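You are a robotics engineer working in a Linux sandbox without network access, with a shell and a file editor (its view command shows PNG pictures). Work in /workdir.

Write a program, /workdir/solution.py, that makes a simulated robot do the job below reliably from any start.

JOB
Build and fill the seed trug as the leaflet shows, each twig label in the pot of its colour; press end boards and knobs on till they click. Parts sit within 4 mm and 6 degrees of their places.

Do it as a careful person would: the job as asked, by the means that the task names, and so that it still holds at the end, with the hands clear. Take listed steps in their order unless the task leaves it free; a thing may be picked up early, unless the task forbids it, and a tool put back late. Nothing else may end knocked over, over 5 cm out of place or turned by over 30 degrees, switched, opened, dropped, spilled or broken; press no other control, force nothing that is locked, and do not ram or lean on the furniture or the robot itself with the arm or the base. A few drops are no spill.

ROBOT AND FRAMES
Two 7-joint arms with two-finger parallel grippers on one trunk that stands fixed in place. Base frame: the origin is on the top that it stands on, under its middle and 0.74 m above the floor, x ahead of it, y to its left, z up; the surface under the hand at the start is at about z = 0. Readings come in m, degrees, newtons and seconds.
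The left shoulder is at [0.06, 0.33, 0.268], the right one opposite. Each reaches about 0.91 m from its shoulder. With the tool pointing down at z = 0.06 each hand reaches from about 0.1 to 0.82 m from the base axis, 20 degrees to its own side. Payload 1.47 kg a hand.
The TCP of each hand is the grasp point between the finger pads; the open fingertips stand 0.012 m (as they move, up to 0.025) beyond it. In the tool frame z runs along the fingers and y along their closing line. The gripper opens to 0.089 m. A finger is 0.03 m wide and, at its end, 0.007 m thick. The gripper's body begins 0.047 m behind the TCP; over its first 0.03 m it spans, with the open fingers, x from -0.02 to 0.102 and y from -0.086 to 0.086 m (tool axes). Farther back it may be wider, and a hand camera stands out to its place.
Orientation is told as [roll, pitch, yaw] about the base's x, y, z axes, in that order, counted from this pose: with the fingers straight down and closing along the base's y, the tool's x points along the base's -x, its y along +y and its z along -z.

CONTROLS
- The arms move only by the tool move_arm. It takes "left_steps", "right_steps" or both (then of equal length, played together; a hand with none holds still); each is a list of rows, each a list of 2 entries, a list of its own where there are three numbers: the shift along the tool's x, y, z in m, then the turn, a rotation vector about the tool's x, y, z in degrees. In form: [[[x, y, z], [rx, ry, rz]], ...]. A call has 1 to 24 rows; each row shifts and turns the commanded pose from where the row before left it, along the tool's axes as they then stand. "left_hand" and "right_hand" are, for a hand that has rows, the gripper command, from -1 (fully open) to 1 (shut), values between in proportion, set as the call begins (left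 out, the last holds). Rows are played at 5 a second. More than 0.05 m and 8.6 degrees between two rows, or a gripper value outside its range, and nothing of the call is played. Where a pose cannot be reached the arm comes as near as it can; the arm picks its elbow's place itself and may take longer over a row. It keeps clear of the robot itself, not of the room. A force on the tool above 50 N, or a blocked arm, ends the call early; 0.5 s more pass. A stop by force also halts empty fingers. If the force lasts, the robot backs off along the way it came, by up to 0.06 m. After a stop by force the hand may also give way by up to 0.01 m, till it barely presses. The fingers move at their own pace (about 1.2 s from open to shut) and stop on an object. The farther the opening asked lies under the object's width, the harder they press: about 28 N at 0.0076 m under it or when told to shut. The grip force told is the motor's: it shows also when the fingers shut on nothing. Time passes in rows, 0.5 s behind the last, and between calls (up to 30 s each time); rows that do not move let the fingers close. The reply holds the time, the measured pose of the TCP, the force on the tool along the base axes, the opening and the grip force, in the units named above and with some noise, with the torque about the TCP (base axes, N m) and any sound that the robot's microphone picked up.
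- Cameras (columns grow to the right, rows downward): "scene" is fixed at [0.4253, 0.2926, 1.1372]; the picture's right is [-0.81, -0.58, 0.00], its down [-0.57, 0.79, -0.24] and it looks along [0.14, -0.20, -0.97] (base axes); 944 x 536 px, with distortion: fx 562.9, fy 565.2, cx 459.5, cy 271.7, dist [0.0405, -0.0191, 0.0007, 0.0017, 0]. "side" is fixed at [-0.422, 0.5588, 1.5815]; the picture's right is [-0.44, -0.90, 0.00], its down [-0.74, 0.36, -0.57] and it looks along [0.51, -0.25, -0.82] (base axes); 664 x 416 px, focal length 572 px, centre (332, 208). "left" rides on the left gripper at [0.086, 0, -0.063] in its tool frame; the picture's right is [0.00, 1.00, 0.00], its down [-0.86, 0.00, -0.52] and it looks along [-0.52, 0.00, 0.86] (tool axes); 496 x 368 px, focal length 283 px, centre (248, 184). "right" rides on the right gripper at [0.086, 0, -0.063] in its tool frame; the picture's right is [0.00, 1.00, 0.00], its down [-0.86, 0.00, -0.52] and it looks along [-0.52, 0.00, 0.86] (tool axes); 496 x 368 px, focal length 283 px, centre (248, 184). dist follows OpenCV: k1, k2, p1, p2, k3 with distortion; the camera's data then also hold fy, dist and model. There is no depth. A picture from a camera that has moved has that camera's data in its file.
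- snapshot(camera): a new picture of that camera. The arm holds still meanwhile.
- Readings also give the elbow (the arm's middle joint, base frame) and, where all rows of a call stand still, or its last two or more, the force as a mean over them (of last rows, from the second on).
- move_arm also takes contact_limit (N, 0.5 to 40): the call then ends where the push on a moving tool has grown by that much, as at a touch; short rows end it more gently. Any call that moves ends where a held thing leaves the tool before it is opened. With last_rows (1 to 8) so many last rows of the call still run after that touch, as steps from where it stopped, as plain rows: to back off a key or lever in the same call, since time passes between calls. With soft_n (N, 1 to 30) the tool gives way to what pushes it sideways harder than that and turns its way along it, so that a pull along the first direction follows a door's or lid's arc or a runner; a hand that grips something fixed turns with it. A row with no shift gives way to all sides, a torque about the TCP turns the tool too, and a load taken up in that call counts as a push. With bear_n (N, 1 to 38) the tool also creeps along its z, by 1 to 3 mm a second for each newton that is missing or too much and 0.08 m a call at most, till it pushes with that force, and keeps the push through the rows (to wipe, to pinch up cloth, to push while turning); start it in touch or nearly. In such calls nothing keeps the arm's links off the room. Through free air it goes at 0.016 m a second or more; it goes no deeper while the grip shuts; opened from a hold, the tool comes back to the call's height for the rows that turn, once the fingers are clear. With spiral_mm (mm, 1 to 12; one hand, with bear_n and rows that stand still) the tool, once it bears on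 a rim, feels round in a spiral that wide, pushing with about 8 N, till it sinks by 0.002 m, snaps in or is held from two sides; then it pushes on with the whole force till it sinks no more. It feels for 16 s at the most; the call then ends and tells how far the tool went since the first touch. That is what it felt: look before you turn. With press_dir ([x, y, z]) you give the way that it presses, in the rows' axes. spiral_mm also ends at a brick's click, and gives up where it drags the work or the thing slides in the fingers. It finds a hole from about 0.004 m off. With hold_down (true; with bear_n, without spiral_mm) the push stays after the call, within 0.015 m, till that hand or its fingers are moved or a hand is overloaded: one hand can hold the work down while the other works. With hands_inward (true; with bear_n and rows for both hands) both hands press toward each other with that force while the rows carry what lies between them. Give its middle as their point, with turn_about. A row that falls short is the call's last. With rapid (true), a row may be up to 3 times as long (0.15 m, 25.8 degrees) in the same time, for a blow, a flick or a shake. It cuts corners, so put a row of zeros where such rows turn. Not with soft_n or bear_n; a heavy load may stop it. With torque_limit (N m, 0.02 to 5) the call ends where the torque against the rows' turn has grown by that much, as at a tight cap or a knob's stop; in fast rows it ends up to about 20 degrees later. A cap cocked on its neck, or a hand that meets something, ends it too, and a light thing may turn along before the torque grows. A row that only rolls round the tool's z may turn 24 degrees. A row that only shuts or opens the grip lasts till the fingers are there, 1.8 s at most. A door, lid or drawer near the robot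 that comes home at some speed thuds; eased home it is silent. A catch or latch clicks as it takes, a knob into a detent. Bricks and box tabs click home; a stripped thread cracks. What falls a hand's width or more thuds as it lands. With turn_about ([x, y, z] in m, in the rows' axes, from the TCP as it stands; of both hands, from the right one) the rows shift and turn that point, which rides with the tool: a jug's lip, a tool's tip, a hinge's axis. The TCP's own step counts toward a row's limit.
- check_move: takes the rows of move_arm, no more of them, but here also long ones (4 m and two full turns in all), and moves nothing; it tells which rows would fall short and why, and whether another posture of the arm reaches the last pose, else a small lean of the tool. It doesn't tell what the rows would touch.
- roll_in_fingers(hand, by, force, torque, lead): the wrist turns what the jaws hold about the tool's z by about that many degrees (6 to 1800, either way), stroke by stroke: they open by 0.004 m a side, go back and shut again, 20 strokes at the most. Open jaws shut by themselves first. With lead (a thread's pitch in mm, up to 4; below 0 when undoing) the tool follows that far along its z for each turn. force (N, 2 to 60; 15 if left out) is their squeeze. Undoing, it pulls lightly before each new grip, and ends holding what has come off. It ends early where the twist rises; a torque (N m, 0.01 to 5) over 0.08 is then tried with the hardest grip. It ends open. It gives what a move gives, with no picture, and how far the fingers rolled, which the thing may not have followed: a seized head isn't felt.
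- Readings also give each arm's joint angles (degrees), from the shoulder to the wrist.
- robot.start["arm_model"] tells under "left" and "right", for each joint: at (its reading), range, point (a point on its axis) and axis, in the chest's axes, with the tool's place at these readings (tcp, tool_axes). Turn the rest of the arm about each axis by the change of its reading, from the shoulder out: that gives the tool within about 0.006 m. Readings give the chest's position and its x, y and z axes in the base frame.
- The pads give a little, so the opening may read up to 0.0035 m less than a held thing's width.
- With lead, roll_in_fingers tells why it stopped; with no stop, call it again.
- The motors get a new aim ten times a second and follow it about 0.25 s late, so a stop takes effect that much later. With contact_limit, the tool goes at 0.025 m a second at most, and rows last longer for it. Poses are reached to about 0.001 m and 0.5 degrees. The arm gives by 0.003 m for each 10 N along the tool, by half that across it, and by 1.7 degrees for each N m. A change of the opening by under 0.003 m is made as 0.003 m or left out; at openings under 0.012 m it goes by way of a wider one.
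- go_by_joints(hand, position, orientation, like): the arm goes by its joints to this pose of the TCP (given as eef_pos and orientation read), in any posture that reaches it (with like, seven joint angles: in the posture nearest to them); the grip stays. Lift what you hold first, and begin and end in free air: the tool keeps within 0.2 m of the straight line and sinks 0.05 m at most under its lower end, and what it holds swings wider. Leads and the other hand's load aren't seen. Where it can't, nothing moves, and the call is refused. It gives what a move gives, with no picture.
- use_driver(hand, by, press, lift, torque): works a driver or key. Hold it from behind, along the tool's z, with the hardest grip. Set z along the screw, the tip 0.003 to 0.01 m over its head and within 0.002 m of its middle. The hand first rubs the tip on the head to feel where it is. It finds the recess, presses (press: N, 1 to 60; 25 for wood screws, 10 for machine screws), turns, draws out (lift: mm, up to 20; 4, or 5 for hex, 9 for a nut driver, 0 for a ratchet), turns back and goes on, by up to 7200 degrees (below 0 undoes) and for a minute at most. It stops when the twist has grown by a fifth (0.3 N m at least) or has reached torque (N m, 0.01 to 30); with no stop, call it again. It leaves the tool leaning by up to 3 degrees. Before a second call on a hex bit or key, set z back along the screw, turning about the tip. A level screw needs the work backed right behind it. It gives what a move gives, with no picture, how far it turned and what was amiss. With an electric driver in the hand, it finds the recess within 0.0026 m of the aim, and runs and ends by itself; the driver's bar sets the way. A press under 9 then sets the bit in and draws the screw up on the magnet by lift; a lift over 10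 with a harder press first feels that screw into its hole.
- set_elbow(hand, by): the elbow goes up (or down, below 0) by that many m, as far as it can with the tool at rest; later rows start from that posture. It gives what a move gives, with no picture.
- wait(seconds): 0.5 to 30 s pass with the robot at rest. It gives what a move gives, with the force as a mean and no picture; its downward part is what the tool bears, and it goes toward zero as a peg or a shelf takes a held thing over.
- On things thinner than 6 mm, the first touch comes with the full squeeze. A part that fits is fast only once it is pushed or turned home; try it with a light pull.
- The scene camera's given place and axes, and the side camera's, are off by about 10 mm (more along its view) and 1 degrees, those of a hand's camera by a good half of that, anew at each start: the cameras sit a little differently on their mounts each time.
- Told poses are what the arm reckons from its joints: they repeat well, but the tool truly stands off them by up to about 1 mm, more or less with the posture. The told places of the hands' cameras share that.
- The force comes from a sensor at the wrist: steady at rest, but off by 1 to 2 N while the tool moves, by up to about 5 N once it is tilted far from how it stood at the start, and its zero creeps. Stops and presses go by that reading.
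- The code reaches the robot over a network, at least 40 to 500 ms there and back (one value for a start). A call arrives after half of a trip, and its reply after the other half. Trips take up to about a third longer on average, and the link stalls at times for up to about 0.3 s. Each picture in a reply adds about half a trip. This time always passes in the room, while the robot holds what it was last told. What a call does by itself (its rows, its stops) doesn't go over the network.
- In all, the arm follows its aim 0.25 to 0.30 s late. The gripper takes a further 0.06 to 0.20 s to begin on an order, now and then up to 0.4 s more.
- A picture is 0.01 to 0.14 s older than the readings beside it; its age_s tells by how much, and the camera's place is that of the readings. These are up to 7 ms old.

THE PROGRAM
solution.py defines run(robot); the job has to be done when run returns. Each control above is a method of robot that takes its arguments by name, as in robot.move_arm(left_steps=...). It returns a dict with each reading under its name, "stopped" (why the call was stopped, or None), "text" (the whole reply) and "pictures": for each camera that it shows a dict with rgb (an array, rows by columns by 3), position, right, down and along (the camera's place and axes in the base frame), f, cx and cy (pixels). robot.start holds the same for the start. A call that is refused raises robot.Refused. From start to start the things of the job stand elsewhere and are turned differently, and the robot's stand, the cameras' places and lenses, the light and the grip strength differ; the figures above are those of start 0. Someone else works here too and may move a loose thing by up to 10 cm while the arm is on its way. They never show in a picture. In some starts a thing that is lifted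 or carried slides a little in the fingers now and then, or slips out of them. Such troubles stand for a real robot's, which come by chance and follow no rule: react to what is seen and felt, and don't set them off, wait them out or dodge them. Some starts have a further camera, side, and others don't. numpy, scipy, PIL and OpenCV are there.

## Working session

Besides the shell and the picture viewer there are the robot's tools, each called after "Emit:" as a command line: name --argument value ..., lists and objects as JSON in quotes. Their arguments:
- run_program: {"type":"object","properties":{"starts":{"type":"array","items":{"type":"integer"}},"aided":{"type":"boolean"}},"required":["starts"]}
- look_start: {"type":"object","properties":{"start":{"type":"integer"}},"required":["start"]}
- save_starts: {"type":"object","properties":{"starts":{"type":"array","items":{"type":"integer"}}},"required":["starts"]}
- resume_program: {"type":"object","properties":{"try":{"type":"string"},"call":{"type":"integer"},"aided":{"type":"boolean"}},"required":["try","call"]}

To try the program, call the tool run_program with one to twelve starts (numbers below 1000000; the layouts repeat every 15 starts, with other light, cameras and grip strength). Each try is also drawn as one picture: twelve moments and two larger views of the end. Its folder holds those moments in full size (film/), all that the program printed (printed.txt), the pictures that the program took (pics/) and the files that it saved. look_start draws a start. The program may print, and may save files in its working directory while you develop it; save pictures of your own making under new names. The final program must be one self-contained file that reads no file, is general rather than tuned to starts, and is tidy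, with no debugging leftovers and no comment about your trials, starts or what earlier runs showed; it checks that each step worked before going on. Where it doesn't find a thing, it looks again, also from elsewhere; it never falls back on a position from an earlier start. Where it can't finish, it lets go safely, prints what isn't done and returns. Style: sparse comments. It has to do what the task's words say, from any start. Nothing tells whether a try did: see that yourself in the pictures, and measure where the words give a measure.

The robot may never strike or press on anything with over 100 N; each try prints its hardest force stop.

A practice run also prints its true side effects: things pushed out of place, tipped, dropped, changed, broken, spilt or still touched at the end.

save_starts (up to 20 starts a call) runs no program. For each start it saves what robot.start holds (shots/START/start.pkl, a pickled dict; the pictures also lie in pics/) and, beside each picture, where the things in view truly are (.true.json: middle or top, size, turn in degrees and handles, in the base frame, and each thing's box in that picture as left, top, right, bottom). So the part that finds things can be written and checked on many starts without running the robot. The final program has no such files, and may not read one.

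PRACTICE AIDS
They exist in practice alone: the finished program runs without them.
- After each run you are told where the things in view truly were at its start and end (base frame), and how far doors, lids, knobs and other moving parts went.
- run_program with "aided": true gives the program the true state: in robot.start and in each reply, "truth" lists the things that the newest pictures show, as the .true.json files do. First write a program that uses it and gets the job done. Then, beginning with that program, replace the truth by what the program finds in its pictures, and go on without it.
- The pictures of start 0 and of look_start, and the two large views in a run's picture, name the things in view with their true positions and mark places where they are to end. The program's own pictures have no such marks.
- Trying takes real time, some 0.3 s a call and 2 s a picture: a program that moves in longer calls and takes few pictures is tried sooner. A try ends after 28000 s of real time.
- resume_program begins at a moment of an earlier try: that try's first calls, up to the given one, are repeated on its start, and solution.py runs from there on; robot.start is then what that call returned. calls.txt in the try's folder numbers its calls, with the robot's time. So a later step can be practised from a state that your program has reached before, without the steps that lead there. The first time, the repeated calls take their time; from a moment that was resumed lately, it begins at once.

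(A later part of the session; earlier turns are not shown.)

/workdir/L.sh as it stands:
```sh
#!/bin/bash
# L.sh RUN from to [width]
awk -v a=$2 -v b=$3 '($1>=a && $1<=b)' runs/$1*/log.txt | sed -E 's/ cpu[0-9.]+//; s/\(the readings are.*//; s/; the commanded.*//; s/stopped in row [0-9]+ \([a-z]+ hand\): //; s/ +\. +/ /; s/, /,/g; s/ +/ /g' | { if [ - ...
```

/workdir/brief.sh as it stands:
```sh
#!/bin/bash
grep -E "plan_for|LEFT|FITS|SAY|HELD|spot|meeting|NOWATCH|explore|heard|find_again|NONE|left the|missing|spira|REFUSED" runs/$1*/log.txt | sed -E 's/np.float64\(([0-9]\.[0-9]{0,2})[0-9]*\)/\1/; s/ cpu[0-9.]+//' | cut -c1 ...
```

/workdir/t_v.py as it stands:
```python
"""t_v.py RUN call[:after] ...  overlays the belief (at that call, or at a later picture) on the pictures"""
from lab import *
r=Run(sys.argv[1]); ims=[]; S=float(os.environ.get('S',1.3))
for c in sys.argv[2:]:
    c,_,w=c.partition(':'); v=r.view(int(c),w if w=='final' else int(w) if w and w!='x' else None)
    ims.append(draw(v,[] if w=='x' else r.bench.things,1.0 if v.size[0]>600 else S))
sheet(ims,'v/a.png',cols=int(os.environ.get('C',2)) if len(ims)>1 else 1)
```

```bash
cd /workdir && ./brief.sh 043_start118 190 | sed -n '112,146p;175,178p;214,260p'; ./L.sh 043_start118 596 612 160
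```

```text
525 find_again slat rack True (305.7 -64.4 -0.4 y9.7 l0.0)
529 HELD purple label slide [1.7 -0.2 0.2 | 0.0 -1.9 0.0] sup [[0.93, 44.0]]
536 HELD purple label slide [4.6 -0.1 -3.3 | -0.0 -3.3 -0.0] sup [[0.67, 48.0], [0.93, 42.0]] carrier [0.2 0.4 0.0 | 0.0 -0.0 0.1] [[0.68, 41.0], [0.95, 22.0]]
539 HELD purple label slide [4.5 0.1 -3.4 | 0.0 -2.7 0.0] sup [[0.76, 46.0], [0.9, 42.0]] carrier [0.2 -0.2 0.0 | 0.0 0.0 -0.2] [[0.49, 39.0], [0.75, 20.0]]
542 insert LEFT [0.5 0.3 -4.1 | -0.4 -0.1 -0.1]
546 FITS purple label True [0.2 0.8 0.9 | 0.5 -0.5 -0.0]
546 plan_for white label right tilt 0 cost 0.4 (246.5 39.5 4.6 y0.8 l0.2) 
555 HELD white label slide [-1.1 0.0 1.7 | -0.1 -1.3 -0.0] sup [[0.86, 49.0]]
560 HELD white label slide [-0.6 0.1 1.3 | -0.1 -0.8 0.0] sup [[0.88, 51.0], [0.88, 48.0]] carrier [0.5 -0.3 -0.0 | 0.0 0.0 0.2] [[0.63, 38.0], [0.89, 28.0]]
563 HELD white label slide [-0.3 0.1 1.2 | 0.0 -1.2 -0.0] sup [[0.8, 50.0], [0.86, 49.0]] carrier [-0.1 -0.4 0.0 | 0.0 0.0 0.3] [[0.58, 36.0], [0.74, 31.0]]
566 insert LEFT [-0.5 0.3 1.1 | -0.2 -0.1 -0.0]
570 FITS white label True [2.2 0.6 2.6 | 2.0 -1.2 0.0]
570 plan_for green label right tilt 0 cost 0.3 (326.5 40.6 4.5 y0.8 l0.2) 
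579   . move r 11  t1218 [325.5, 38.4, 154.1] F [0.4, 0.5, 0.2] w0.0 q [49, 2, 6, 127, 0, 50, -39]  stopped in row 7 (right hand): the held thing left the tool; the commanded pose is now the
589 find_again floor False (602.0 10.8 -0.0 y178.2 l0.0)
589 spot green label n2 0.77 (325.2 37.6 4.6 y0.8 l0.1) label holder
591 spot green label n3 0.76 (325.4 36.9 4.6 y0.7 l0.1) label holder
591 plan_for green label left tilt 0 cost 0.2 (325.4 36.9 4.6 y-87.2 l0.1) 
595 find_again floor False (602.0 10.8 -0.0 y178.2 l0.0)
597 find_again floor False (602.0 10.8 -0.0 y178.2 l0.0)
601 HELD green label slide [-0.3 -0.2 4.0 | 0.1 -1.9 0.0] sup [[0.85, 52.0]]
608 find_again floor False (602.0 10.8 -0.0 y178.2 l0.0)
608 find_again slat rack True (303.5 -70.8 -0.5 y10.1 l0.0)
608 find_again label holder False (266.5 39.8 -0.4 y0.8 l0.2)
609 find_again floor False (602.0 10.8 -0.0 y178.2 l0.0)
613 find_again floor False (602.0 10.8 -0.0 y178.2 l0.0)
613 find_again leaflet False (589.9 -303.7 -0.0 y-179.8 l0.0)
613 find_again end rack False (596.4 -147.1 -0.2 y-1.3 l0.1)
613 find_again knob False (481.4 -157.5 0.0 y0.8 l0.0)
613 spot green pot n2 0.17 (453.1 60.6 0.0 y4.7 l0.0) None
616 find_again floor False (602.0 10.8 -0.0 y178.2 l0.0)
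616 spot green pot n3 0.11 (455.1 85.2 -0.0 y-0.9 l0.0) None
618 find_again floor False (602.0 10.8 -0.0 y178.2 l0.0)
618 spot green pot n4 0.09 (442.7 88.9 14.6 y-74.4 l76.0) None
622 find_again floor False (602.0 10.8 -0.0 y178.2 l0.0)
702 spot green pot n2 0.28 (493.6 43.0 14.0 y82.9 l1.6) None
706 find_again floor False (602.0 10.8 -0.0 y178.2 l0.0)
706 spot green pot n3 0.17 (493.9 42.1 14.3 y-94.8 l1.3) None
710 find_again floor False (602.0 10.8 -0.0 y178.2 l0.0)
799 spot green pot n4 0.15 (454.2 65.4 -0.0 y1.8 l0.0) None
801 find_again floor False (602.0 10.8 -0.0 y178.2 l0.0)
803 find_again floor False (602.0 10.8 -0.0 y178.2 l0.0)
804 find_again floor False (602.0 10.8 -0.0 y178.2 l0.0)
810 find_again floor False (602.0 10.8 -0.0 y178.2 l0.0)
815 find_again floor False (602.0 10.8 -0.0 y178.2 l0.0)
817 find_again floor False (602.0 10.8 -0.0 y178.2 l0.0)
820 find_again floor False (602.0 10.8 -0.0 y178.2 l0.0)
822 find_again floor False (602.0 10.8 -0.0 y178.2 l0.0)
826 find_again slat rack False (304.7 -69.1 -0.6 y9.6 l0.0)
832 find_again floor False (602.0 10.8 -0.0 y178.2 l0.0)
837 find_again floor False (602.0 10.8 -0.0 y178.2 l0.0)
837 find_again label holder False (266.5 39.8 -0.4 y0.8 l0.2)
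839 find_again floor False (602.0 10.8 -0.0 y178.2 l0.0)
842 find_again floor False (602.0 10.8 -0.0 y178.2 l0.0)
846 find_again floor False (602.0 10.8 -0.0 y178.2 l0.0)
849 find_again floor False (602.0 10.8 -0.0 y178.2 l0.0)
849 find_again leaflet False (589.9 -303.7 -0.0 y-179.8 l0.0)
849 find_again knob False (385.4 -155.1 0.0 y-0.4 l0.0)
849 find_again knob False (481.4 -157.5 0.0 y0.8 l0.0)
852 find_again floor False (602.0 10.8 -0.0 y178.2 l0.0)
852 find_again leaflet False (589.9 -303.7 -0.0 y-179.8 l0.0)
856 find_again floor False (602.0 10.8 -0.0 y178.2 l0.0)
858 find_again floor False (602.0 10.8 -0.0 y178.2 l0.0)
863 find_again slat rack True (304.6 -69.0 -0.6 y9.4 l0.0)
879 HELD green label slide [0.6 -0.2 -1.1 | -0.0 -0.5 -0.0] sup [[0.82, 49.0], [0.77, 48.0]] carrier [-0.6 -1.7 -0.0 | -0.0 0.0 -1.6] [[1.0, 53.0], [0.63, 35.0]]
882 HELD green label slide [0.3 -0.3 -1.5 | 0.1 -0.5 0.0] sup [[0.63, 49.0], [0.77, 48.0]] carrier [-0.6 -0.0 -0.0 | -0.0 -0.0 0.0] [[1.0, 53.0], [1.0, 35.0]]
884 insert LEFT [0.1 -0.2 -2.3 | -0.0 -0.0 -0.0]
888 FITS green label True [-1.1 -0.1 -0.7 | -0.0 0.1 0.0]
596 move l 13 conta=4 t1265 [325.7,36.2,125.4] F [-1.0,0.0,-0.1] w24.4 
597 PIC left
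597 find_again floor False (602.0 10.8 -0.0 y178.2 l0.0)
598 move l 14 conta=3 t1271 [324.7,37.6,99.1] F [-0.8,-0.5,-0.3] w24.4 
599 move l 1 left_=1 t1272 [324.7,37.6,99.1] F [-0.8,-0.3,-0.4] w9.2 
600 move l 11 t1275 [325.0,37.7,168.2] F [-1.1,-0.4,-0.3] w9.2 
601 PIC left
601 HELD green label slide [-0.3 -0.2 4.0 | 0.1 -1.9 0.0] sup [[0.85,52.0]]
602 go_b l 0 t1279 [537.6,47.5,433.6] F [-0.9,-0.5,-0.2] w9.2 miss1 
603 go_b l 0 t1281 [537.0,47.6,193.2] F [-0.4,-0.1,-0.4] w9.2 miss0 
604 go_b r 0 t1283 [491.1,-461.5,354.1] F [0.7,0.1,-0.4] w88.8 miss1 
605 go_b r 0 t1286 [496.3,-106.3,470.5] F [0.1,0.1,-0.7] w88.8 miss1 
606 go_b r 0 t1289 [496.2,-105.1,231.7] F [-0.2,0.4,-0.4] w88.8 miss4 
607 PIC right
608 PIC left
608 find_again floor False (602.0 10.8 -0.0 y178.2 l0.0)
608 find_again slat rack True (303.5 -70.8 -0.5 y10.1 l0.0)
608 find_again label holder False (266.5 39.8 -0.4 y0.8 l0.2)
609 PIC right
609 find_again floor False (602.0 10.8 -0.0 y178.2 l0.0)
610 go_b r 0 t1308 [290.0,-32.6,158.0] F [0.2,0.8,-0.2] w88.8 miss3 
611 go_b r 0 t1310 [305.8,0.6,260.3] F [0.0,1.7,-0.5] w88.8 miss3 
612 go_b r 0 t1313 [424.6,160.2,100.5] F [0.3,1.5,-0.3] w88.8 miss1 
```

```bash
cd /workdir && C=3 S=1.0 python3 t_v.py 043_start118 588 607 608 609 613 616 && ./brief.sh 043_start118 190 | grep "find_again floor" | head -8; cat lab.py | head -80
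```

```text
import sys,time,json,glob,pickle,os
exec(open('/workdir/main.py').read()); exec(open('/workdir/dev/00_log.py').read())
from PIL import Image
from tools import load_cam,sheet
ST0=pickle.load(open('/workdir/shots/0/start.pkl','rb'))
def body_of(st,q=None):
    out=[MAST]
    for h in HANDS:
        arm=Arm(st['arm_model'][h],st['chest position'])
        j=st[h+'_joint angles'] if q is None else q[h]
        out+=arm.links(j)+[arm.column,hand_boxes(FULL_OPENING).at(arm.tool(j))]
    return join(out)
def draw(view,things,S=1.0,crop=None,gamma=0.75,body=False):
    im=cv2.resize((255*(view.rgb/255)**gamma).astype(np.uint8),None,fx=S,fy=S,interpolation=cv2.INTER_CUBIC)
    if body:
        m=cv2.resize(view.free_of(view.body),im.shape[1::-1],interpolation=cv2.INTER_NEAREST)
        im[cv2.morphologyEx(m,cv2.MORPH_GRADIENT,np.ones((2,2)))>0]=(255,255,0)
    for t in things:
        e,o=view.visible_edges(t,solids(things,t))
        for u,k in zip((view.project(e['point'])+.5)*S-.5,o):
            cv2.circle(im,(int(round(u[0])),int(round(u[1]))),int(S>=1.9),(255,0,255) if k else (0,255,255),-1)
    if crop: im=im[max(0,int(crop[1]*S)):int(crop[3]*S),max(0,int(crop[0]*S)):int(crop[2]*S)]
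    return im
class Run:
    """Replays the pictures of a run offline."""
    class Refused(Exception): pass
    def __init__(s,name):
        s.dir=glob.glob(f'/workdir/runs/{name}*')[0]; s.snaps,s.final=pickle.load(open(s.dir+'/snaps.pkl','rb')); s.start=ST0
        s.files=sorted(f for f in glob.glob(s.dir+'/pics/*.png') if not os.path.basename(f).startswith('000'))
        s.files.sort(key=lambda f:int(os.path.basename(f).split('_')[0])); s.calls=sorted(s.snaps); s.files=s.files[-len(s.calls):]; s.bench=Bench(s)
    def snapshot(s,camera): return {'pictures':{camera:load_cam(s.files[s.calls.index(s.call)])}}
    def view(s,call,world=None):
        s.call=call; name,d=s.snaps[call]; b=s.bench
        if world!='keep': _thaw(b,d if world is None else s.final if world=='final' else s.snaps[world][1])
        b.state=d['state']
        return _pic(b,next((h for h in b.hands if h.name==name),None))
def residuals(pairs,things,round_=False,reach=2.5):
    """pairs: (view,thing). Prints the median outward miss (mm) of each edge."""
    G={}
    for v,t in pairs:
        e,o=v.visible_edges(t,solids(things,t))
        if not len(e): continue
        px,n,w=v.match(e,o,reach); d=np.linalg.norm(e['point']-v.eye,axis=1)
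        m=((px-v.project(e['point']))*n).sum(1)*d/v.lens[0,0]*1e3; l=placed(e,inverse(t.pose))
        for q,al,f,oo,mm,ww,dd in zip(l['point']*1e3,l['along'],l['faces'],o,m,w,d):
            if ww<.3 or dd>.4: continue
            if round_: key=('ring' if abs(al[2])<.01 else 'side',round(float(q[2]),1),round(float(np.hypot(*q[:2])),1),'out' if oo else 'in')
            else: key=tuple('*' if abs(a)>.1 else str(round(abs(x) if i<2 else x,1)) for i,(x,a) in enumerate(zip(q,al)))+('out' if oo else 'in',)
            G.setdefault(key,[]).append(mm)
    for k in sorted(G):
        if len(G[k])>=10: print(k,len(G[k]),'%.2f ±%.2f'%(np.median(G[k]),1.5*np.median(abs(G[k]-np.median(G[k])))),end=' ; ')
    print()
__all__=[k for k in list(globals()) if not k.startswith('__')]Traceback (most recent call last):
  File "/workdir/t_v.py", line 5, in <module>
    c,_,w=c.partition(':'); v=r.view(int(c),w if w=='final' else int(w) if w and w!='x' else None)
                              ~~~~~~^^^^^^^^^^^^^^^^^^^^^^^^^^^^^^^^^^^^^^^^^^^^^^^^^^^^^^^^^^^^^^
  File "/workdir/lab.py", line 33, in view
    s.call=call; name,d=s.snaps[call]; b=s.bench
                        ~~~~~~~^^^^^^
KeyError: 588
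```

View /workdir/v/a.png

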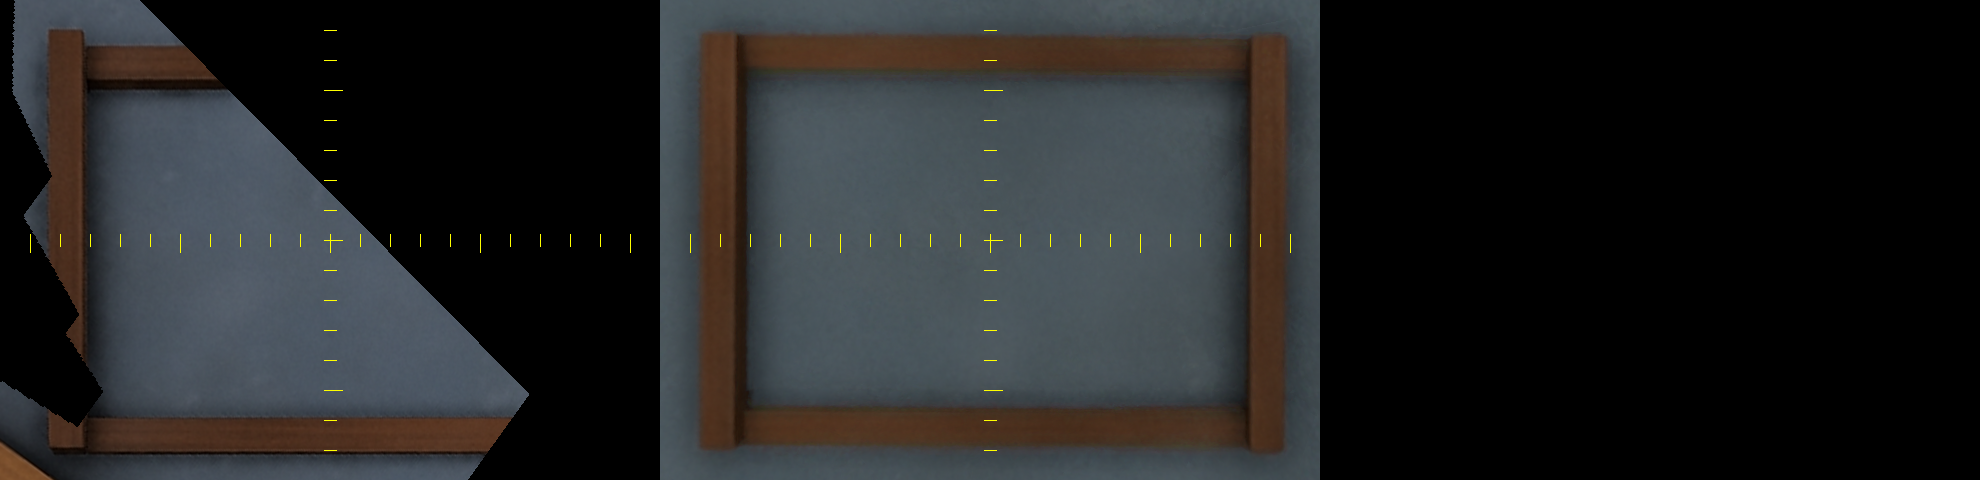

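```bash
cd /workdir && cat src/40_sight.py
```

```text
# ---------------------------------------------------------------- seeing

TABLE = ((-0.14, 1.1), (-0.46, 0.46))
TABLE_TOP = block(0, 20, -380, 380, -1, 0).at([shift(x) for x in np.arange(-0.04, 0.96, 0.02)])
LOOKALIKES = {"wood": ("dark",), "any": SURFACES, "red": ("ruddy",), "ruddy": ("red",), "green": ("sage",),
              "sage": ("green",), "white": ("pale",), "pale": ("white",), "soil": ("dark",)}
BLOTCHES = [SURFACES.index("soil"), SURFACES.index("print")]
RESTING = np.array([0.02, 0.02, 0.0002, 0.001, 0.001, 0.2])
NUDGED = np.array([0.003, 0.003, 0.0002, 0.001, 0.001, 0.03])
MOUNTING = np.array([0.008, 0.008, 0.012, 0.017, 0.017, 0.017])
POSTURE = np.array([0.0006, 0.0006, 0.0006, 0.0015, 0.0015, 0.0015])
SETTLED = np.array([0.003, 0.003, 0.003, 0.06, 0.06, 0.06])
PERCHED = np.array([0.003, 0.003, 0.003, 0.3, 0.3, 0.3])
GRIPPED = np.array([0.004, 0.0005, 0.004, 0.004, 0.06, 0.004])


def ramp(values, zero, one):
    return np.clip((values - zero) / (one - zero), 0, 1)


def grid(xs, ys, step, heights=(0.0,)):
    z, y, x = np.meshgrid(heights, np.arange(*ys, step), np.arange(*xs, step), indexing="ij")
    return np.stack([x.ravel(), y.ravel(), z.ravel()], 1)


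def is_rim(shape, points):
    """Whether the handle, seen at these points, is rather the table's wooden rim."""
    return (abs(points[..., :2] - (0.46, 0)) > (0.485, 0.365)).any(-1) & (shape.name == HANDLE.name)


class Camera:
    """What is learned about a camera: how it sits on its mount, and how it shows the table's blue."""

    def __init__(self):
        self.pose = np.eye(4)
        self.table = None


class View:
    """One picture, with the robot's body as it stood then."""

    def __init__(self, picture, camera, body):
        self.camera, self.body, self.nudge = camera, body, np.eye(4)
        self.told = shift(*picture["position"])
        axes = np.transpose([picture["right"], picture["down"], picture["along"]])
        self.told[:3, :3] = Rotation.from_matrix(axes).as_matrix()
        self.lens = np.array([[picture["f"], 0, picture["cx"] - 0.5],
                              [0, picture.get("fy", picture["f"]), picture["cy"] - 0.5], [0, 0, 1]])
        rgb = np.asarray(picture["rgb"], np.float32)
        self.size = np.array(rgb.shape[1::-1])
        if "dist" in picture:
            maps = cv2.initUndistortRectifyMap(self.lens, np.array(picture["dist"], float), None, self.lens,
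                                               tuple(self.size), cv2.CV_32FC1)
            rgb = cv2.remap(rgb, *maps, cv2.INTER_CUBIC, borderMode=cv2.BORDER_REPLICATE).clip(0, 255)
        self.rgb = rgb
        logs = np.log(cv2.GaussianBlur(rgb, (0, 0), 0.8) + 2)
        if camera.table is None:
            spots = grid((0.15, 0.85), (-0.3, 0.3), 0.01)
            colours = self.read(logs, self.project(spots[self.frames(spots)]))
            blue = colours[:, 2] - colours[:, 0]
            camera.table = np.median(colours[blue > np.percentile(blue, 80) - 0.15], 0)
        self.logs = logs - camera.table
        self.surfaces = self.sort_surfaces()

    def sort_surfaces(self):
        r, g, b = self.logs.transpose(2, 0, 1)
        red, warm, light = r - g, r - b, (r + g + b) / 3
        timber = ramp(warm, 0.55, 0.7) * ramp(red, 0.1, 0.2) * ramp(red, 1.0, 0.8)
        other = ramp(np.hypot(red, b - g), 0.12, 0.25)
        other = np.maximum(other, ramp(light, -0.7, -1.0))
        pale = ramp(warm, 0.25, 0.38) * ramp(warm, 0.78, 0.65) * ramp(light, -1.0, -0.7) * ramp(red, 0.05, 0.14)
        paper = cv2.morphologyEx(np.where(pale > 0.5, light, -9), cv2.MORPH_CLOSE, np.ones((45, 45)))
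        layers = [0 * r, other, other, timber, pale,
                  ramp(g - (r + b) / 2, 0.09, 0.15) * ramp(red, 0.2, 0.1),
                  timber * ramp(light, 0.0, -0.2), ramp(red, 0.6, 0.8) * ramp(b - g, 0.25, 0.1),
                  ramp(warm, 0.15, 0.4) * ramp(light, -0.35, -0.65) * ramp(red, 0.95, 0.7) * ramp(red, -0.1, 0.1),
                  ramp(paper - light, 0.1, 0.25)]
        for paint in PAINTS.values():
            likeness = (red + 1j * (b - g)) / complex(*paint)
            depth = ramp(abs(likeness), 0.45, 0.65) * ramp(abs(likeness), 2.0, 1.6)
            layers.append(depth * ramp(abs(np.angle(likeness)) * min(np.hypot(*paint) + 0.15, 1), 0.42, 0.25))
        return np.array([(255 * layer).astype(np.uint8) for layer in layers])

    @property
    def pose(self):
        return self.told @ self.camera.pose @ self.nudge

    @property
    def eye(self):
        return self.pose[:3, 3]

    def project(self, points):
        rays = apply(inverse(self.pose), points) @ self.lens.T
        return rays[..., :2] / np.maximum(rays[..., 2:], 1e-3)

    def frames(self, points, margin=4):
        pixels = self.project(points)
        ahead = apply(inverse(self.pose), points)[..., 2] > 0.02
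        return ahead & ((pixels > margin) & (pixels < self.size - 1 - margin)).all(-1)

    @staticmethod
    def read(image, pixels):
        x, y = np.rint(pixels).astype(int).T
        return image[y.clip(0, image.shape[0] - 1), x.clip(0, image.shape[1] - 1)]

    def free_of(self, boxes):
        """A mask of the pixels that these boxes do not cover."""
        mask = np.ones(self.size[::-1], np.uint8)
        corners = boxes.corners()
        ahead = apply(inverse(self.pose), corners)[..., 2] > 0.004
        for pixels, keep in zip(self.project(corners), ahead):
            if keep.sum() > 2:
                cv2.fillConvexPoly(mask, cv2.convexHull(pixels[keep].clip(-20000, 20000).astype(np.int32)), 0)
        mask[[0, -1]] = mask[:, [0, -1]] = 0
        return mask

    def outline(self, shape, poses, mask, samples):
        """For each pose, at how many samples the shape's colour ends on its outline, and out of how many."""
        edges = shape.edges[shape.edges["surface"] > 0][:samples]
        relative = (inverse(self.pose) @ poses).astype(np.float32)
        eyes = -(relative[:, None, :3, 3] @ relative[:, :3, :3])[:, 0]
        first, second = (eyes @ face.T > (face * edges["point"]).sum(1) for face in edges["faces"].transpose(1, 0, 2))
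        pose, sample = np.nonzero(first != second)
        cameras = (self.lens.astype(np.float32) @ relative[:, :3])[pose]
        shown, free = [], 1
        for offset in (-edges["depth"][:, None], np.maximum(edges["depth"][:, None], 0.005)):
            points = np.c_[edges["point"] + edges["out"] * offset, np.ones(len(edges))].astype(np.float32)
            rays = np.einsum("nij,nj->in", cameras, points[sample])
            x, y = (rays[:2] / np.maximum(rays[2], 1e-4) + 0.5).clip(0, self.size[:, None] - 1).astype(int)
            shown.append(self.surfaces[edges["surface"][sample], y, x] / 255)
            free = free * mask[y, x]
        found = np.bincount(pose, free * shown[0] * (1 - 0.8 * shown[1]), len(poses))
        return found, np.bincount(pose, 0.35 + 0.65 * free, len(poses))

    def find(self, shape, rest, covered, around=None, within=0.14):
        """Where the shape shows best, resting on the table as `rest` does, and how well."""
        mask = self.free_of(self.body + covered)
        step = 0.006 if shape.name == LEAFLET.name else 0.004
        spots = grid(*TABLE, step) if around is None else grid(*np.add.outer(around[:2], (-within, within)), step)
        heart = apply(rest, shape.heart)
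        hearts = spots + heart * UP
        pixels = self.project(hearts)
        standing = lean_of(rest) < 1
        shows = self.read(self.surfaces[shape.heart_surface if standing else SURFACES.index("any")], pixels) > 70
        spots = spots[self.frames(hearts) & shows & (self.read(mask, pixels) > 0) & ~is_rim(shape, spots)]
        centred = shift(-heart[0], -heart[1]) @ rest
        turn_step = np.degrees(1.7 * step / max(shape.radius, 0 if standing else 0.045))
        yaws = np.arange(0, (shape.repeat if standing else 360) or 1, turn_step)
        turned = np.array([turn("z", yaw) @ centred for yaw in yaws])
        if shape.name == LEAFLET.name and len(spots):
            turned = turned[turned[:, :3, :3] @ LEAFLET_FACE[:3, 2] @ unit(self.eye - np.median(spots, 0)) > 0.5]

        def spread(some, scale):
            turns = CHANCE.normal(size=(len(some), 1)) * np.radians(turn_step) * scale * 0.6 * (len(yaws) > 1)
            some[:, :3, :3] = Rotation.from_rotvec(turns * UP).as_matrix() @ some[:, :3, :3]
            some[:, :2, 3] += CHANCE.normal(size=(len(some), 2)) * step * scale * 0.6
            return some

        return best_pose({self: mask}, shape, turned, spots, spread)

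    def misfits(self, surface, things):
        """For each pixel, how much it speaks against a part that is not among the things having this surface there."""
        like = [SURFACES.index(name) for name in LOOKALIKES.get(SURFACES[surface], ())] + [surface]
        alike = [thing for thing in things if np.isin(thing.edges()["surface"], like).any()]
        on_table = 1 - self.free_of(TABLE_TOP)
        unknown, bare = (self.free_of(self.body + join(thing.boxes().grown(2 * MM) for thing in some)) & on_table
                         for some in (alike, things))
        shows = cv2.morphologyEx((self.surfaces[surface] > 128) & unknown, cv2.MORPH_OPEN, np.ones((3, 3)))
        return np.minimum(np.sqrt(cv2.distanceTransform(1 - shows, cv2.DIST_L2, 3) / 30), np.where(bare, 1.0, 0.4))

    def visible_edges(self, thing, others):
        """The thing's edge samples that show in this view, and which of them lie on its outline."""
        edges = placed(thing.edges(), thing.pose)
        sight = unit(self.eye - edges["point"])
        facing = np.einsum("nij,nj->ni", edges["faces"], sight) > 0
        outline = facing[:, 0] != facing[:, 1]
        keep = (outline | (facing[:, 0] & edges["sharp"])) & self.frames(edges["point"], 6)
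        keep &= (abs((sight * edges["along"]).sum(1)) < 0.95) & ~np.isin(edges["surface"], BLOTCHES)
        edges, outline, sight = edges[keep], outline[keep], sight[keep]
        lifted = edges["point"] + 0.3 * MM * edges["out"] + MM * sight
        keep = ~(thing.solid() + others + self.body).hide(self.eye, lifted)
        return edges[keep], outline[keep]

    def tint(self, thing, others):
        """The colour of the thing's paint as (weight, red, blue), if it shows."""
        points = apply(thing.pose, PAINTED[thing.shape])
        points = points[self.frames(points)]
        points = points[~(others + self.body).hide(self.eye, points)]
        if len(points) < len(PAINTED[thing.shape]) / 3:
            return []
        r, g, b = self.read(self.logs, self.project(points)).T
        return [(len(points) / np.linalg.norm(points[0] - self.eye) ** 4, np.median(r - g), np.median(b - g))]

    def hollowness(self, pose, others):
        """How much darker than its rim the middle of a knob's underside shows; 0 if that cannot be seen."""
        rings = apply(pose, [[apply(turn("z", yaw), (r, 0, 0)) for yaw in range(0, 360, 30)] for r in (0.002, 0.007)])
        if (unit(self.eye - pose[:3, 3]) @ pose[:3, 2] > -0.4 or not self.frames(rings).all()
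                or (others + self.body).hide(self.eye, rings[0]).any()):
            return 0.0
        middle, rim = (np.median(self.read(self.logs[..., 0], self.project(ring))) for ring in rings)
        return rim - middle - 0.3

    def grain(self, pose, others):
        """Samples of how much browner the floor shows on the streaks of its grain than straight across from them."""
        pairs = [apply(pose, STREAKS * [1, side, 1]) for side in (1, -1)]
        shows = np.all([self.frames(points) & ~(others + self.body).hide(self.eye, points) for points in pairs], 0)
        on, opposite = (self.read(self.logs, self.project(points)) @ [1, 0, -1] for points in pairs)
        return (on - opposite)[shows]

    def bare_table(self):
        """Spots on the table, and how far round each of them it shows bare."""
        spots = grid(*TABLE, 0.005)
        bare = (self.read(self.surfaces[SURFACES.index("any")], self.project(spots)) < 60) & self.frames(spots)
        bare = np.pad(bare.reshape(len(np.unique(spots[:, 1])), -1).astype(np.uint8), 1)
        return spots, 0.005 * cv2.distanceTransform(cv2.medianBlur(bare, 3), cv2.DIST_L2, 5)[1:-1, 1:-1].ravel()

    def match(self, edges, outline, reach):
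        """Where the picture has an edge within reach of each sample: pixels, normals and weights."""
        pixels = self.project(edges["point"])
        along = unit(self.project(edges["point"] + MM * edges["along"]) - pixels)
        normals = along[:, ::-1] * [-1, 1]
        outward = self.project(edges["point"] + MM * edges["out"]) - pixels
        normals *= np.where((outward * normals).sum(1) < 0, -1, 1)[:, None]
        offsets = np.arange(-reach - 2, reach + 2.01, 0.5)
        line = pixels[:, None] + normals[:, None] * offsets[:, None]
        profile = np.mean([cv2.remap(self.rgb, (line + along[:, None] * k).astype(np.float32), None, cv2.INTER_CUBIC,
                                     borderMode=cv2.BORDER_REPLICATE) for k in (-1, 0, 1)], 0)
        slope = np.linalg.norm(profile[:, 4:-2] - profile[:, 2:-4], axis=2)
        strength = slope[:, 1:-1] / (25 + profile[:, 4:-4].mean(2))
        peaks = (slope[:, 1:-1] >= slope[:, 2:]) & (slope[:, 1:-1] > slope[:, :-2])
        x, y = np.rint(line).clip(0, self.size - 1).astype(int).transpose(2, 0, 1)
        own = self.surfaces[edges["surface"][:, None], y, x] / 255
        fits = 0.15 + (own[:, :-8] - own[:, 8:]).clip(0) * outline[:, None]
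        scores = np.sqrt(strength.clip(0)) * peaks * fits * np.exp(-(offsets[4:-4] / reach) ** 2)
        rows, best = np.arange(len(edges)), scores.argmax(1)
        a, b, c = (slope[rows, best + k] for k in range(3))
        found = offsets[4:-4][best] + (0.25 * (a - c) / (a - 2 * b + c - 1e-9)).clip(-0.5, 0.5)
        weights = ramp(strength[rows, best], 0.04, 0.25) * peaks[rows, best]
        return pixels + normals * found[:, None], normals, weights


def outline_scores(masks, shape, poses, samples):
    """How well the shape's outline shows at each pose, in the free parts of the views."""
    parts = np.array_split(poses, len(poses) * samples // 100000 + 1)
    found, count = np.sum([np.hstack([view.outline(shape, part, mask, samples) for part in parts])
                           for view, mask in masks.items()], 0)
    return found / (count + 1)


def by_its_ends(views, thing, things):
    """The handle's sides look alike wherever it lies along them: its pose, slid to where its colour begins and ends."""
    if thing.shape is not HANDLE:
        return thing.pose
    xs, slides = np.arange(-250, 251), np.arange(-110, 111)
    out, scores = abs(xs - slides[:, None]), np.zeros(len(slides))
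    for view, (y, z) in itertools.product(views, ((0, 12), (0, 0), (11, 6), (-11, 6))):
        points = apply(thing.pose, np.c_[xs, 0 * xs + y, 0 * xs + z] * MM)
        facing = ramp(unit(view.eye - points) @ thing.pose[:3, :3] @ unit(np.array([0, y, z - 6])), 0.2, 0.5)
        hiding = solids(things, thing).grown(2 * MM) + view.body.grown(12 * MM)
        weights = facing * (view.frames(points) & ~hiding.hide(view.eye, points))
        weights *= ramp(np.linalg.norm(points - view.eye, axis=1), 0.6, 0.25)
        pixels = view.project(points)
        own = (weights > 0) & (abs(xs) < 122) & (view.read(view.surfaces[thing.shape.heart_surface], pixels) > 128)
        if own.sum() > 30:
            colours = view.read(view.logs, pixels)
            r, g, b = (colours - np.median(colours[own], 0)).T
            likeness = (2 * ramp(np.hypot(r - g, b - g), 0.3, 0.15) - 1.3) * ramp(r, -1.1, -0.7)
            expected = np.select([(abs(out - 105) < 4) & (y == 0), out < 122, out < 135], [-0.5, 1, -0.5])
            scores += expected @ (weights * likeness)
    best = slides[(scores - 0.02 * abs(slides)).argmax()]
    return thing.pose @ shift(best * MM) if scores.max() > scores[abs(slides) < 5].max() + 8 else thing.pose


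def best_pose(masks, shape, turned, shifts, spread):
    """The pose, near one of the turned poses after one of the shifts, at which the outline shows best, and how well."""
    if not len(turned) or not len(shifts):
        return None, 0.0

    def scores(some, samples):
        return outline_scores(masks, shape, some, samples)

    def best(some, samples, keep):
        return some[np.argsort(-scores(some, samples))[:keep]]

    def moved(poses, by):
        poses[..., :3, 3] += by
        return poses

    total = (shape.edges["surface"] > 0).sum()
    samples = min(total, max(24, total // 12, 1500000 // len(turned) // len(shifts)))
    rough = np.array([scores(moved(np.tile(pose, (len(shifts), 1, 1)), shifts), samples) for pose in turned])
    i, j = np.unravel_index(np.argsort(-rough, None)[:4000], rough.shape)
    poses = best(moved(turned[i], shifts[j]), min(total, max(300, total // 3)), 60)
    for scale, keep in ((1.0, 20), (0.6, 8), (0.3, 1)):
        poses = best(np.concatenate([poses, spread(np.repeat(poses, 400 // len(poses), 0), scale)]), total, keep)
    return poses[0], scores(poses, total)[0]


def perched_pose(views, shape, seat):
    """The pose, cocked or perched near a seat, at which the shape shows best."""
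    heart, swing = shift(*shape.heart), min(0.35, 0.024 / shape.size)

    def spread(some, scale, step=0.002):
        noise = CHANCE.normal(size=(len(some), 6)) * np.repeat([step, swing / 3], 3) * scale
        return some @ heart @ twist(noise) @ inverse(heart)

    shifts = grid((-0.012, 0.013), (-0.012, 0.013), 0.004, np.arange(0, 0.03, 0.004))
    masks = {view: view.free_of(view.body) for view in views}
    return best_pose(masks, shape, spread(np.tile(seat, (50, 1, 1)), 3, 0), shifts, spread)[0]


def tumbled_poses(views, shape, spot, things):
    """Different poses near the spot, turned any way, at which the shape shows best in the views."""
    points, surfaces = shape.skin()
    middle = (points.min(0) + points.max(0)) / 2
    points = points - middle
    sizes = np.sqrt((np.cross(points[:, None], np.eye(3)) ** 2).sum(2).mean(0))
    maps = {surface: [view.misfits(surface, things) for view in views] for surface in set(surfaces)}
    masks = {view: view.free_of(view.body) for view in views}
    flips = np.array([turn(axis, angle) for axis in "xyz" for angle in (90, 180, 270)])

    def misfit(surface, where):
        return np.mean([view.read(misfits, view.project(where)).T for view, misfits in zip(views, maps[surface])], 0)

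    def best(poses, keep, spacing, sharp):
        world = points @ poses[:, :3, :3].transpose(0, 2, 1) + poses[:, None, :3, 3]
        lowest = world[..., 2].min(1)
        costs = sum(misfit(surface, world[:, surfaces == surface]).sum(1) for surface in maps) / len(points)
        costs += np.maximum(lowest, -50 * lowest) + 0.3 * np.linalg.norm(poses[:, :2, 3] - spot[:2], axis=1)
        if sharp:
            costs -= 0.6 * outline_scores(masks, shape, poses @ shift(*-middle), 200)
        chosen, order = [], np.argsort(costs)
        while len(order) and len(chosen) < keep:
            chosen.append(order[0])
            order = order[abs(world[order, :12] - world[order[0], :12]).max((1, 2)) > spacing]
        return poses[chosen]

    def favourites(ranked, count):
        return ranked[(len(ranked) * CHANCE.random(count) ** 2).astype(int)]

    cloud = spot + CHANCE.uniform((-0.17, -0.17, 0), (0.17, 0.17, 0.12), (200000, 3))
    anchors = np.concatenate([CHANCE.choice(np.flatnonzero(surfaces == one), 30000 // len(maps)) for one in maps])
    poses = twist(np.c_[0 * points[anchors], Rotation.random(len(anchors), CHANCE).as_rotvec()])
    for surface in maps:
        own, ranked = surfaces[anchors] == surface, cloud[np.argsort(misfit(surface, cloud))]
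        poses[own, :3, 3] = favourites(ranked[:int(len(cloud) * sizes.max() ** 2)], own.sum())
    poses[:, :3, 3] -= np.einsum("nij,nj->ni", poses[:, :3, :3], points[anchors])
    poses = best(poses, 200, 0.01, False)
    for k, step in enumerate(np.geomspace(0.02, 0.001, 14)):
        noise = CHANCE.normal(size=(3000, 6)) * np.r_[1, 1, 1, 1 / sizes] * step * CHANCE.random((3000, 1))
        varied = [favourites(poses, 3000) @ twist(noise), *poses[:20, None] @ flips]
        poses = best(np.concatenate([poses, *varied]), 200 - 12 * k, 0.006, k > 3)
    return best(poses, 8, 0.009, True) @ shift(*-middle)


def solids(things, but=None):
    return join([thing.solid().grown(MM) for thing in things if thing is not but])


def leverage(frame, points, pulls):
    pulls = pulls @ frame[:3, :3]
    return np.c_[pulls, np.cross(apply(inverse(frame), points), pulls)]


def fit(views, slack, things, reaches=(4, 3, 2, 1.5), cameras=(), axes=None):
    """Moves each thing in `slack`, within its slack, till the edges of it and its load lie on those in the views.

    The listed cameras are set right on their mounts as well. The slack counts along the base's axes, or in the
    frames in `axes`.
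    """
    unknowns = [*slack, *cameras, *views]
    place = {unknown: slice(6 * k, 6 * k + 6) for k, unknown in enumerate(unknowns)}
    stiffness = np.concatenate([*slack.values(), *[MOUNTING] * len(cameras), *[POSTURE] * len(views)]) ** -2.0
    moved = np.concatenate([np.zeros(6 * len(slack)), *[untwist(camera.pose) for camera in cameras],
                            *[untwist(view.nudge) for view in views]])

    def frame_of(thing):
        return (axes or {}).get(thing, shift(*apply(thing.pose, thing.shape.heart)))

    owners = {part: thing for thing in sorted(slack, key=lambda t: -len(t.with_load())) for part in thing.with_load()}
    for reach in reaches:
        matches = []
        for part, owner in owners.items():
            others = solids(things, part)
            for view in views:
                edges, outline = view.visible_edges(part, others)
                use = outline | (reach < 5)
                if use.sum() > 2:
                    found = view.match(edges[use], outline[use], reach)
                    matches.append((view, part, owner, apply(inverse(part.pose), edges["point"][use]), *found))
        for _ in range(4):
            normal, pull = np.diag(stiffness), -stiffness * moved
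            for view, part, owner, local, pixels, normals, weights in matches:
                points = apply(part.pose, local)
                here, seen = view.project(points), apply(inverse(view.pose), points)
                misses = ((pixels - here) * normals).sum(1)
                pulls = np.c_[normals * view.lens[0, 0], -((here - view.lens[:2, 2]) * normals).sum(1)] / seen[:, 2:]
                pulls = pulls @ view.pose[:3, :3].T
                rows = {owner: leverage(frame_of(owner), points, pulls), view: -leverage(view.pose, points, pulls)}
                if view.camera in cameras:
                    rows[view.camera] = rows[view]
                weights = weights / (1 + (misses / (0.3 * reach)) ** 2) ** 2 / 0.7 ** 2
                index = np.r_[tuple(place[unknown] for unknown in rows)]
                jacobian = np.hstack(list(rows.values()))
                normal[np.ix_(index, index)] += jacobian.T * weights @ jacobian
                pull[index] += jacobian.T @ (weights * misses)
            step = np.linalg.solve(normal, pull)
            moved += step
            poses = {part: frame_of(owner) @ twist(step[place[owner]]) @ inverse(frame_of(owner)) @ part.pose
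                     for part, owner in owners.items()}
            for part, pose in poses.items():
                part.pose = pose
            for camera in cameras:
                camera.pose = camera.pose @ twist(step[place[camera]])
            for view in views:
                view.nudge = view.nudge @ twist(step[place[view]])


def support(views, parts, things):
    """The share of the parts' outlines that the views bear out, and the number of samples that this rests on."""
    hits = []
    for part, view in itertools.product(parts, views):
        edges, outline = view.visible_edges(part, solids(things, part))
        edges = edges[outline & (edges["surface"] > 0)]
        if len(edges):
            near = max(1.2, 1.1 * MM * view.lens[0, 0] / apart(view.pose, part.pose))
            pixels, normals, weights = view.match(edges, np.ones(len(edges), bool), np.ceil(2 * near))
            misses = abs(((pixels - view.project(edges["point"])) * normals).sum(1))
            x, y = np.rint(pixels - 2 * normals).clip(0, view.size - 1).astype(int).T
            hits.append((misses < near) & (weights > 0.15) & (view.surfaces[edges["surface"], y, x] > 60))
    hits = np.concatenate([[], *hits])
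    return (hits.mean() if len(hits) else 0.0), len(hits)
```

```bash
cd /workdir && ./L.sh 043_start118 566 595 120 | grep -E "PIC|find_again|SAY"; C=3 S=1.0 python3 t_v.py 043_start118 589 607 608 609 613 616
```

```text
569 PIC left
570 PIC right
574 PIC right
576 PIC right
583 PIC right
589 PIC left
589 find_again floor False (602.0 10.8 -0.0 y178.2 l0.0)
591 PIC left
595 PIC left
595 find_again floor False (602.0 10.8 -0.0 y178.2 l0.0)
```

View /workdir/v/a.png

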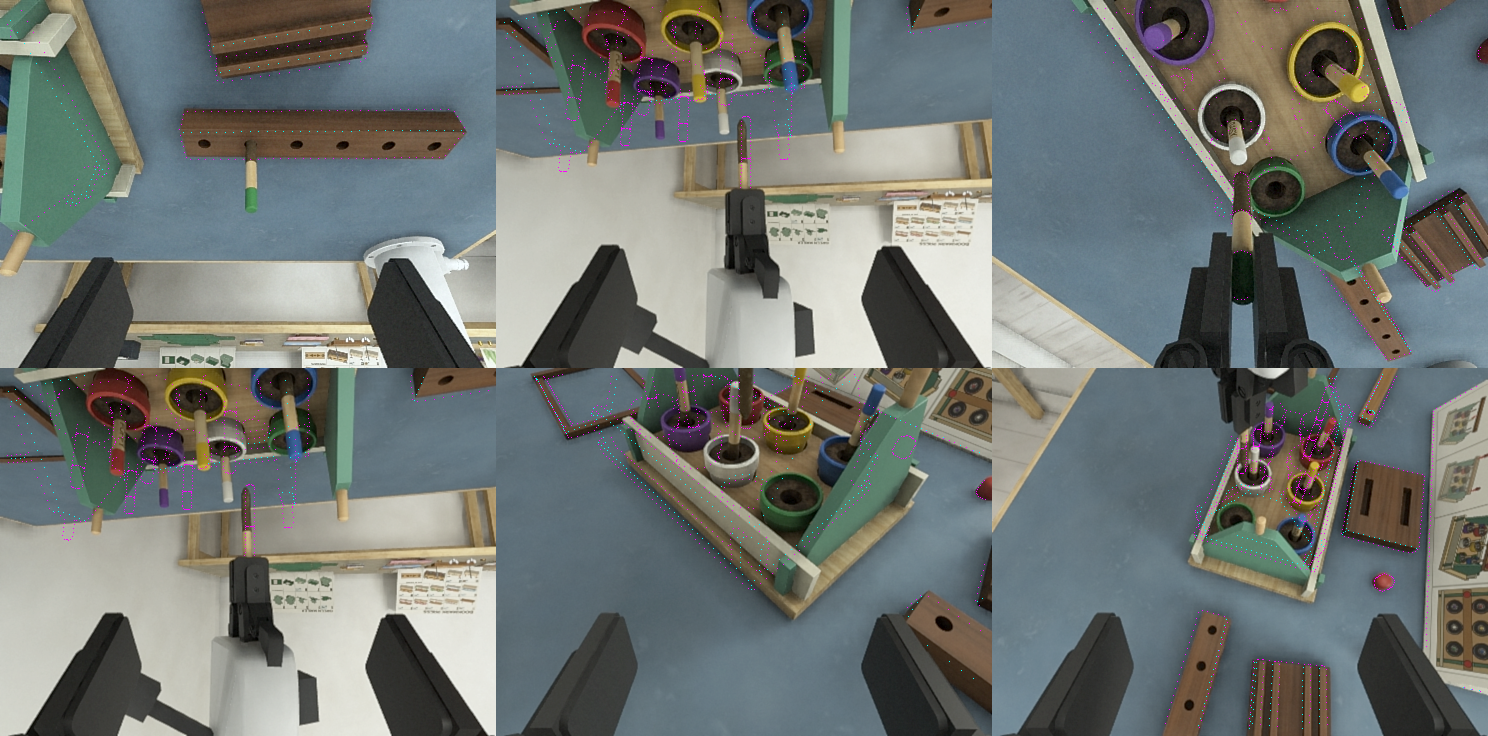

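```bash
cd /workdir && ./L.sh 043_start118 568 590 130; ./L.sh 043_start118 518 526 130; ls runs/043_start118; grep -n "def whole" -A22 src/30_shapes.py; grep -n "class Shape" -A50 src/30_shapes.py
```

```text
568 move r 11 t1200 [602.7,45.3,191.5] F [0.5,0.9,-0.3] w18.0 
569 PIC left
570 PIC right
570 FITS white label True [2.2 0.6 2.6 | 2.0 -1.2 0.0]
570 plan_for green label right tilt 0 cost 0.3 (326.5 40.6 4.5 y0.8 l0.2) 
571 move r 1 right=0.46 t1203 [602.7,45.3,191.4] F [0.7,0.7,-0.2] w24.0 
572 go_b r 0 t1205 [326.0,40.2,208.6] F [0.0,0.7,-0.2] w24.0 miss4 
573 go_b r 0 t1206 [326.5,40.2,168.1] F [0.2,0.6,-0.4] w24.0 miss5 
574 PIC right
575 move r 13 conta=4 t1210 [325.4,38.0,125.7] F [0.1,1.0,-0.2] w24.0 
576 PIC right
577 move r 14 conta=3 t1214 [325.0,38.4,99.2] F [0.6,0.9,-0.5] w24.0 
578 move r 1 right=1 t1216 [325.0,38.8,99.3] F [0.5,0.9,0.2] w9.2 
579 move r 11 t1218 [325.5,38.4,154.1] F [0.4,0.5,0.2] w0.0 the held thing left the tool
580 move r 5 t1220 [325.7,38.8,168.6] F [0.2,0.8,-0.7] w0.0 
581 move r 1 right=-1 t1222 [325.7,38.8,168.5] F [0.3,0.7,-0.4] w88.8 
582 go_b r 0 t1224 [325.4,43.8,256.3] F [0.1,1.0,-0.7] w88.8 miss6 
583 PIC right
584 go_b r 0 t1227 [504.4,-372.1,346.2] F [0.2,0.6,0.0] w88.8 miss2 
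585 go_b r 0 t1230 [224.9,-698.3,435.8] F [0.2,0.5,-0.1] w88.8 miss30 
586 go_b r 0 t1232 [223.6,-698.0,276.7] F [0.1,0.9,-0.2] w88.8 miss3 
587 go_b l 0 t1236 [325.0,-42.3,339.6] F [-0.9,-0.3,-0.3] w88.4 miss2 
588 go_b l 0 t1237 [325.5,-41.6,178.7] F [-1.0,-0.1,-0.3] w88.4 miss0 
589 PIC left
589 find_again floor False (602.0 10.8 -0.0 y178.2 l0.0)
589 spot green label n2 0.77 (325.2 37.6 4.6 y0.8 l0.1) label holder
590 go_b l 0 t1247 [269.5,22.8,157.1] F [-1.1,0.0,0.1] w88.4 miss3 
518 PIC left
519 PIC right
519 FITS blue label True [1.3 0.6 0.9 | 0.5 -1.1 0.0]
519 plan_for purple label right tilt 10 cost 0.8 (206.5 39.0 4.6 y0.8 l0.2) 
520 move r 1 right=0.46 t1111 [534.2,-22.0,191.2] F [0.6,0.8,-0.3] w23.6 
521 go_b r 0 t1112 [534.0,-22.3,231.8] F [0.5,0.6,-0.1] w23.6 miss0 
522 go_b r 0 t1114 [203.9,37.5,168.7] F [0.4,0.6,-0.2] w23.6 miss3 
523 PIC right
523 find_again slat rack True (305.4 -65.0 -0.4 y10.0 l0.0)
524 move r 12 conta=4 t1118 [203.0,37.6,127.2] F [0.6,0.9,0.0] w23.6 
525 PIC right
525 find_again slat rack True (305.7 -64.4 -0.4 y9.7 l0.0)
526 move r 15 conta=3 t1122 [202.8,38.3,98.3] F [0.7,1.1,-0.1] w23.6 
calls.txt
film
film.png
log.txt
pics
printed.txt
snaps.pkl
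solution.py
truth.pkl
world.pkl
243:    def whole(self):
244-        """Its shape in its colour, together with what rests in it."""
245-        if not self.load or self.shape is HOLDER:
246-            shape = copy.copy(self.shape)
247-            shape.edges = self.edges()
248-            return shape
249-        parts = [(part.shape, inverse(self.pose) @ part.pose) for part in self.with_load()]
250-        return Shape(self.shape.name, [placed(shape.edges, pose) for shape, pose in parts],
251-                     join(shape.boxes.at(pose) for shape, pose in parts), ((0, 0, 25), "any"),
252-                     solid=join(shape.solid.at(pose) for shape, pose in parts))
253-
254-    def boxes(self):
255-        return self.shape.boxes.at(self.pose)
256-
257-    def solid(self):
258-        return self.shape.solid.at(self.pose)
259-
260-
96:class Shape:
97-    """What a part looks like and what room it takes; the origin lies under its middle."""
98-
99-    def __init__(self, name, edges, boxes, heart, repeat=180, solid=None):
100-        self.name, self.boxes, self.repeat = name, boxes, repeat
101-        self.solid = boxes if solid is None else solid
102-        self.heart, self.heart_surface = np.array(heart[0]) * MM, SURFACES.index(heart[1])
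103-        edges = np.concatenate(edges)
104-        buried = self.solid.contain(edges["point"] + 0.7 * MM * edges["out"])
105-        self.edges = np.random.default_rng(0).permutation(edges[~buried])
106-        self.radius = np.hypot(*self.edges["point"][:, :2].T).max()
107-        self.size = np.ptp(self.edges["point"], axis=0).max()
108-
109-    def skin(self):
110-        """Points just inside its edges, and their surfaces."""
111-        edges = self.edges[self.edges["surface"] > 0][:100]
112-        return edges["point"] - edges["out"] * edges["depth"][:, None] / 2, edges["surface"]
113-
114-
115-POT_PLACES = {"red": (-66, 35), "yellow": (0, 35), "blue": (66, 35),
116-              "purple": (-66, -35), "white": (0, -35), "green": (66, -35)}
117-
118-FLOOR = Shape(
119-    "floor",
120-    [prism(oblong(-125, 125, -84, 84), 0, 14, "wood", 8),
121-     both(prism(oblong(99.7, 110.3, -30.5, 30.5)[::-1], 0, 14, "none", 2, corners=False)),
122-     both(prism(oblong(89.3, 97.5, -57.7, 57.7), 14, 32, "none", 3))],
123-    block(-125, 125, -84, 84, 0, 14) + twice(block(89.3, 97.5, -57.7, 57.7, 14, 32)), ((0, 0, 14), "wood"))
124-
125-STREAKS = np.array([(x, y, 14) for x in range(-70, 71, 4) for y in (-75, -63, -45, -30, -15, 19, 40, 49, 56, 69)]) * MM
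126-
127-END_BOXES = join([block(-82, 82, -5, 5, 0, 15.5), block(-65.5, 65.5, -5, 5, 15.5, 36), block(-16, 16, -5, 5, 36, 112),
128-                  twice(block(74.8, 82, -5, 5, 15.5, 38)), block(-30, 30, -5, 5, -13, 0),
129-                  twice(block(-32, 0, -5, 5, 0, 90.7).at(shift(0.0655, 0, 0.036) @ turn("y", -33.08)))])
130-END = Shape(
131-    "end board",
132-    [upright([(82, 0), (82, 38), (76.3, 38), (74.8, 33), (74.8, 15.5), (65.5, 15.5), (65.5, 36), (16, 112)],
133-             10, "sage", 4),
134-     prism(oblong(-30, 30, -5, 5), -13, 0, "none", 3),
135-     lathe([(4, 113), (4, 133), (3, 134.5), (0, 134.5)], "none", 2, 16)],
136-    END_BOXES + drum(4, 112, 134, 4), ((0, 0, 50), "sage"), solid=END_BOXES + drum(2.7, 112, 133, 4))
137-
138-SLAT = Shape(
139-    "slat", [upright([(98, 0), (99.4, 4), (99.4, 14), (110.6, 14), (110.6, 4), (112, 0), (123, 0), (123, 34)],
140-                     8, "pale", 3.5)],
141-    join([block(-123, 123, -4, 4, 14, 34), block(-99.4, 99.4, -4, 4, 0, 14), twice(block(110.7, 123, -4, 4, 0, 14))]),
142-    ((0, 0, 30), "pale"))
143-
144-PLATE = Shape(
145-    "pot plate",
146-    [prism(oblong(-99, 99, -65, 65), 0, 6, "wood", 5)] + [hole(x, y, 20.5, 0, 6, "wood", 4, 20)
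```

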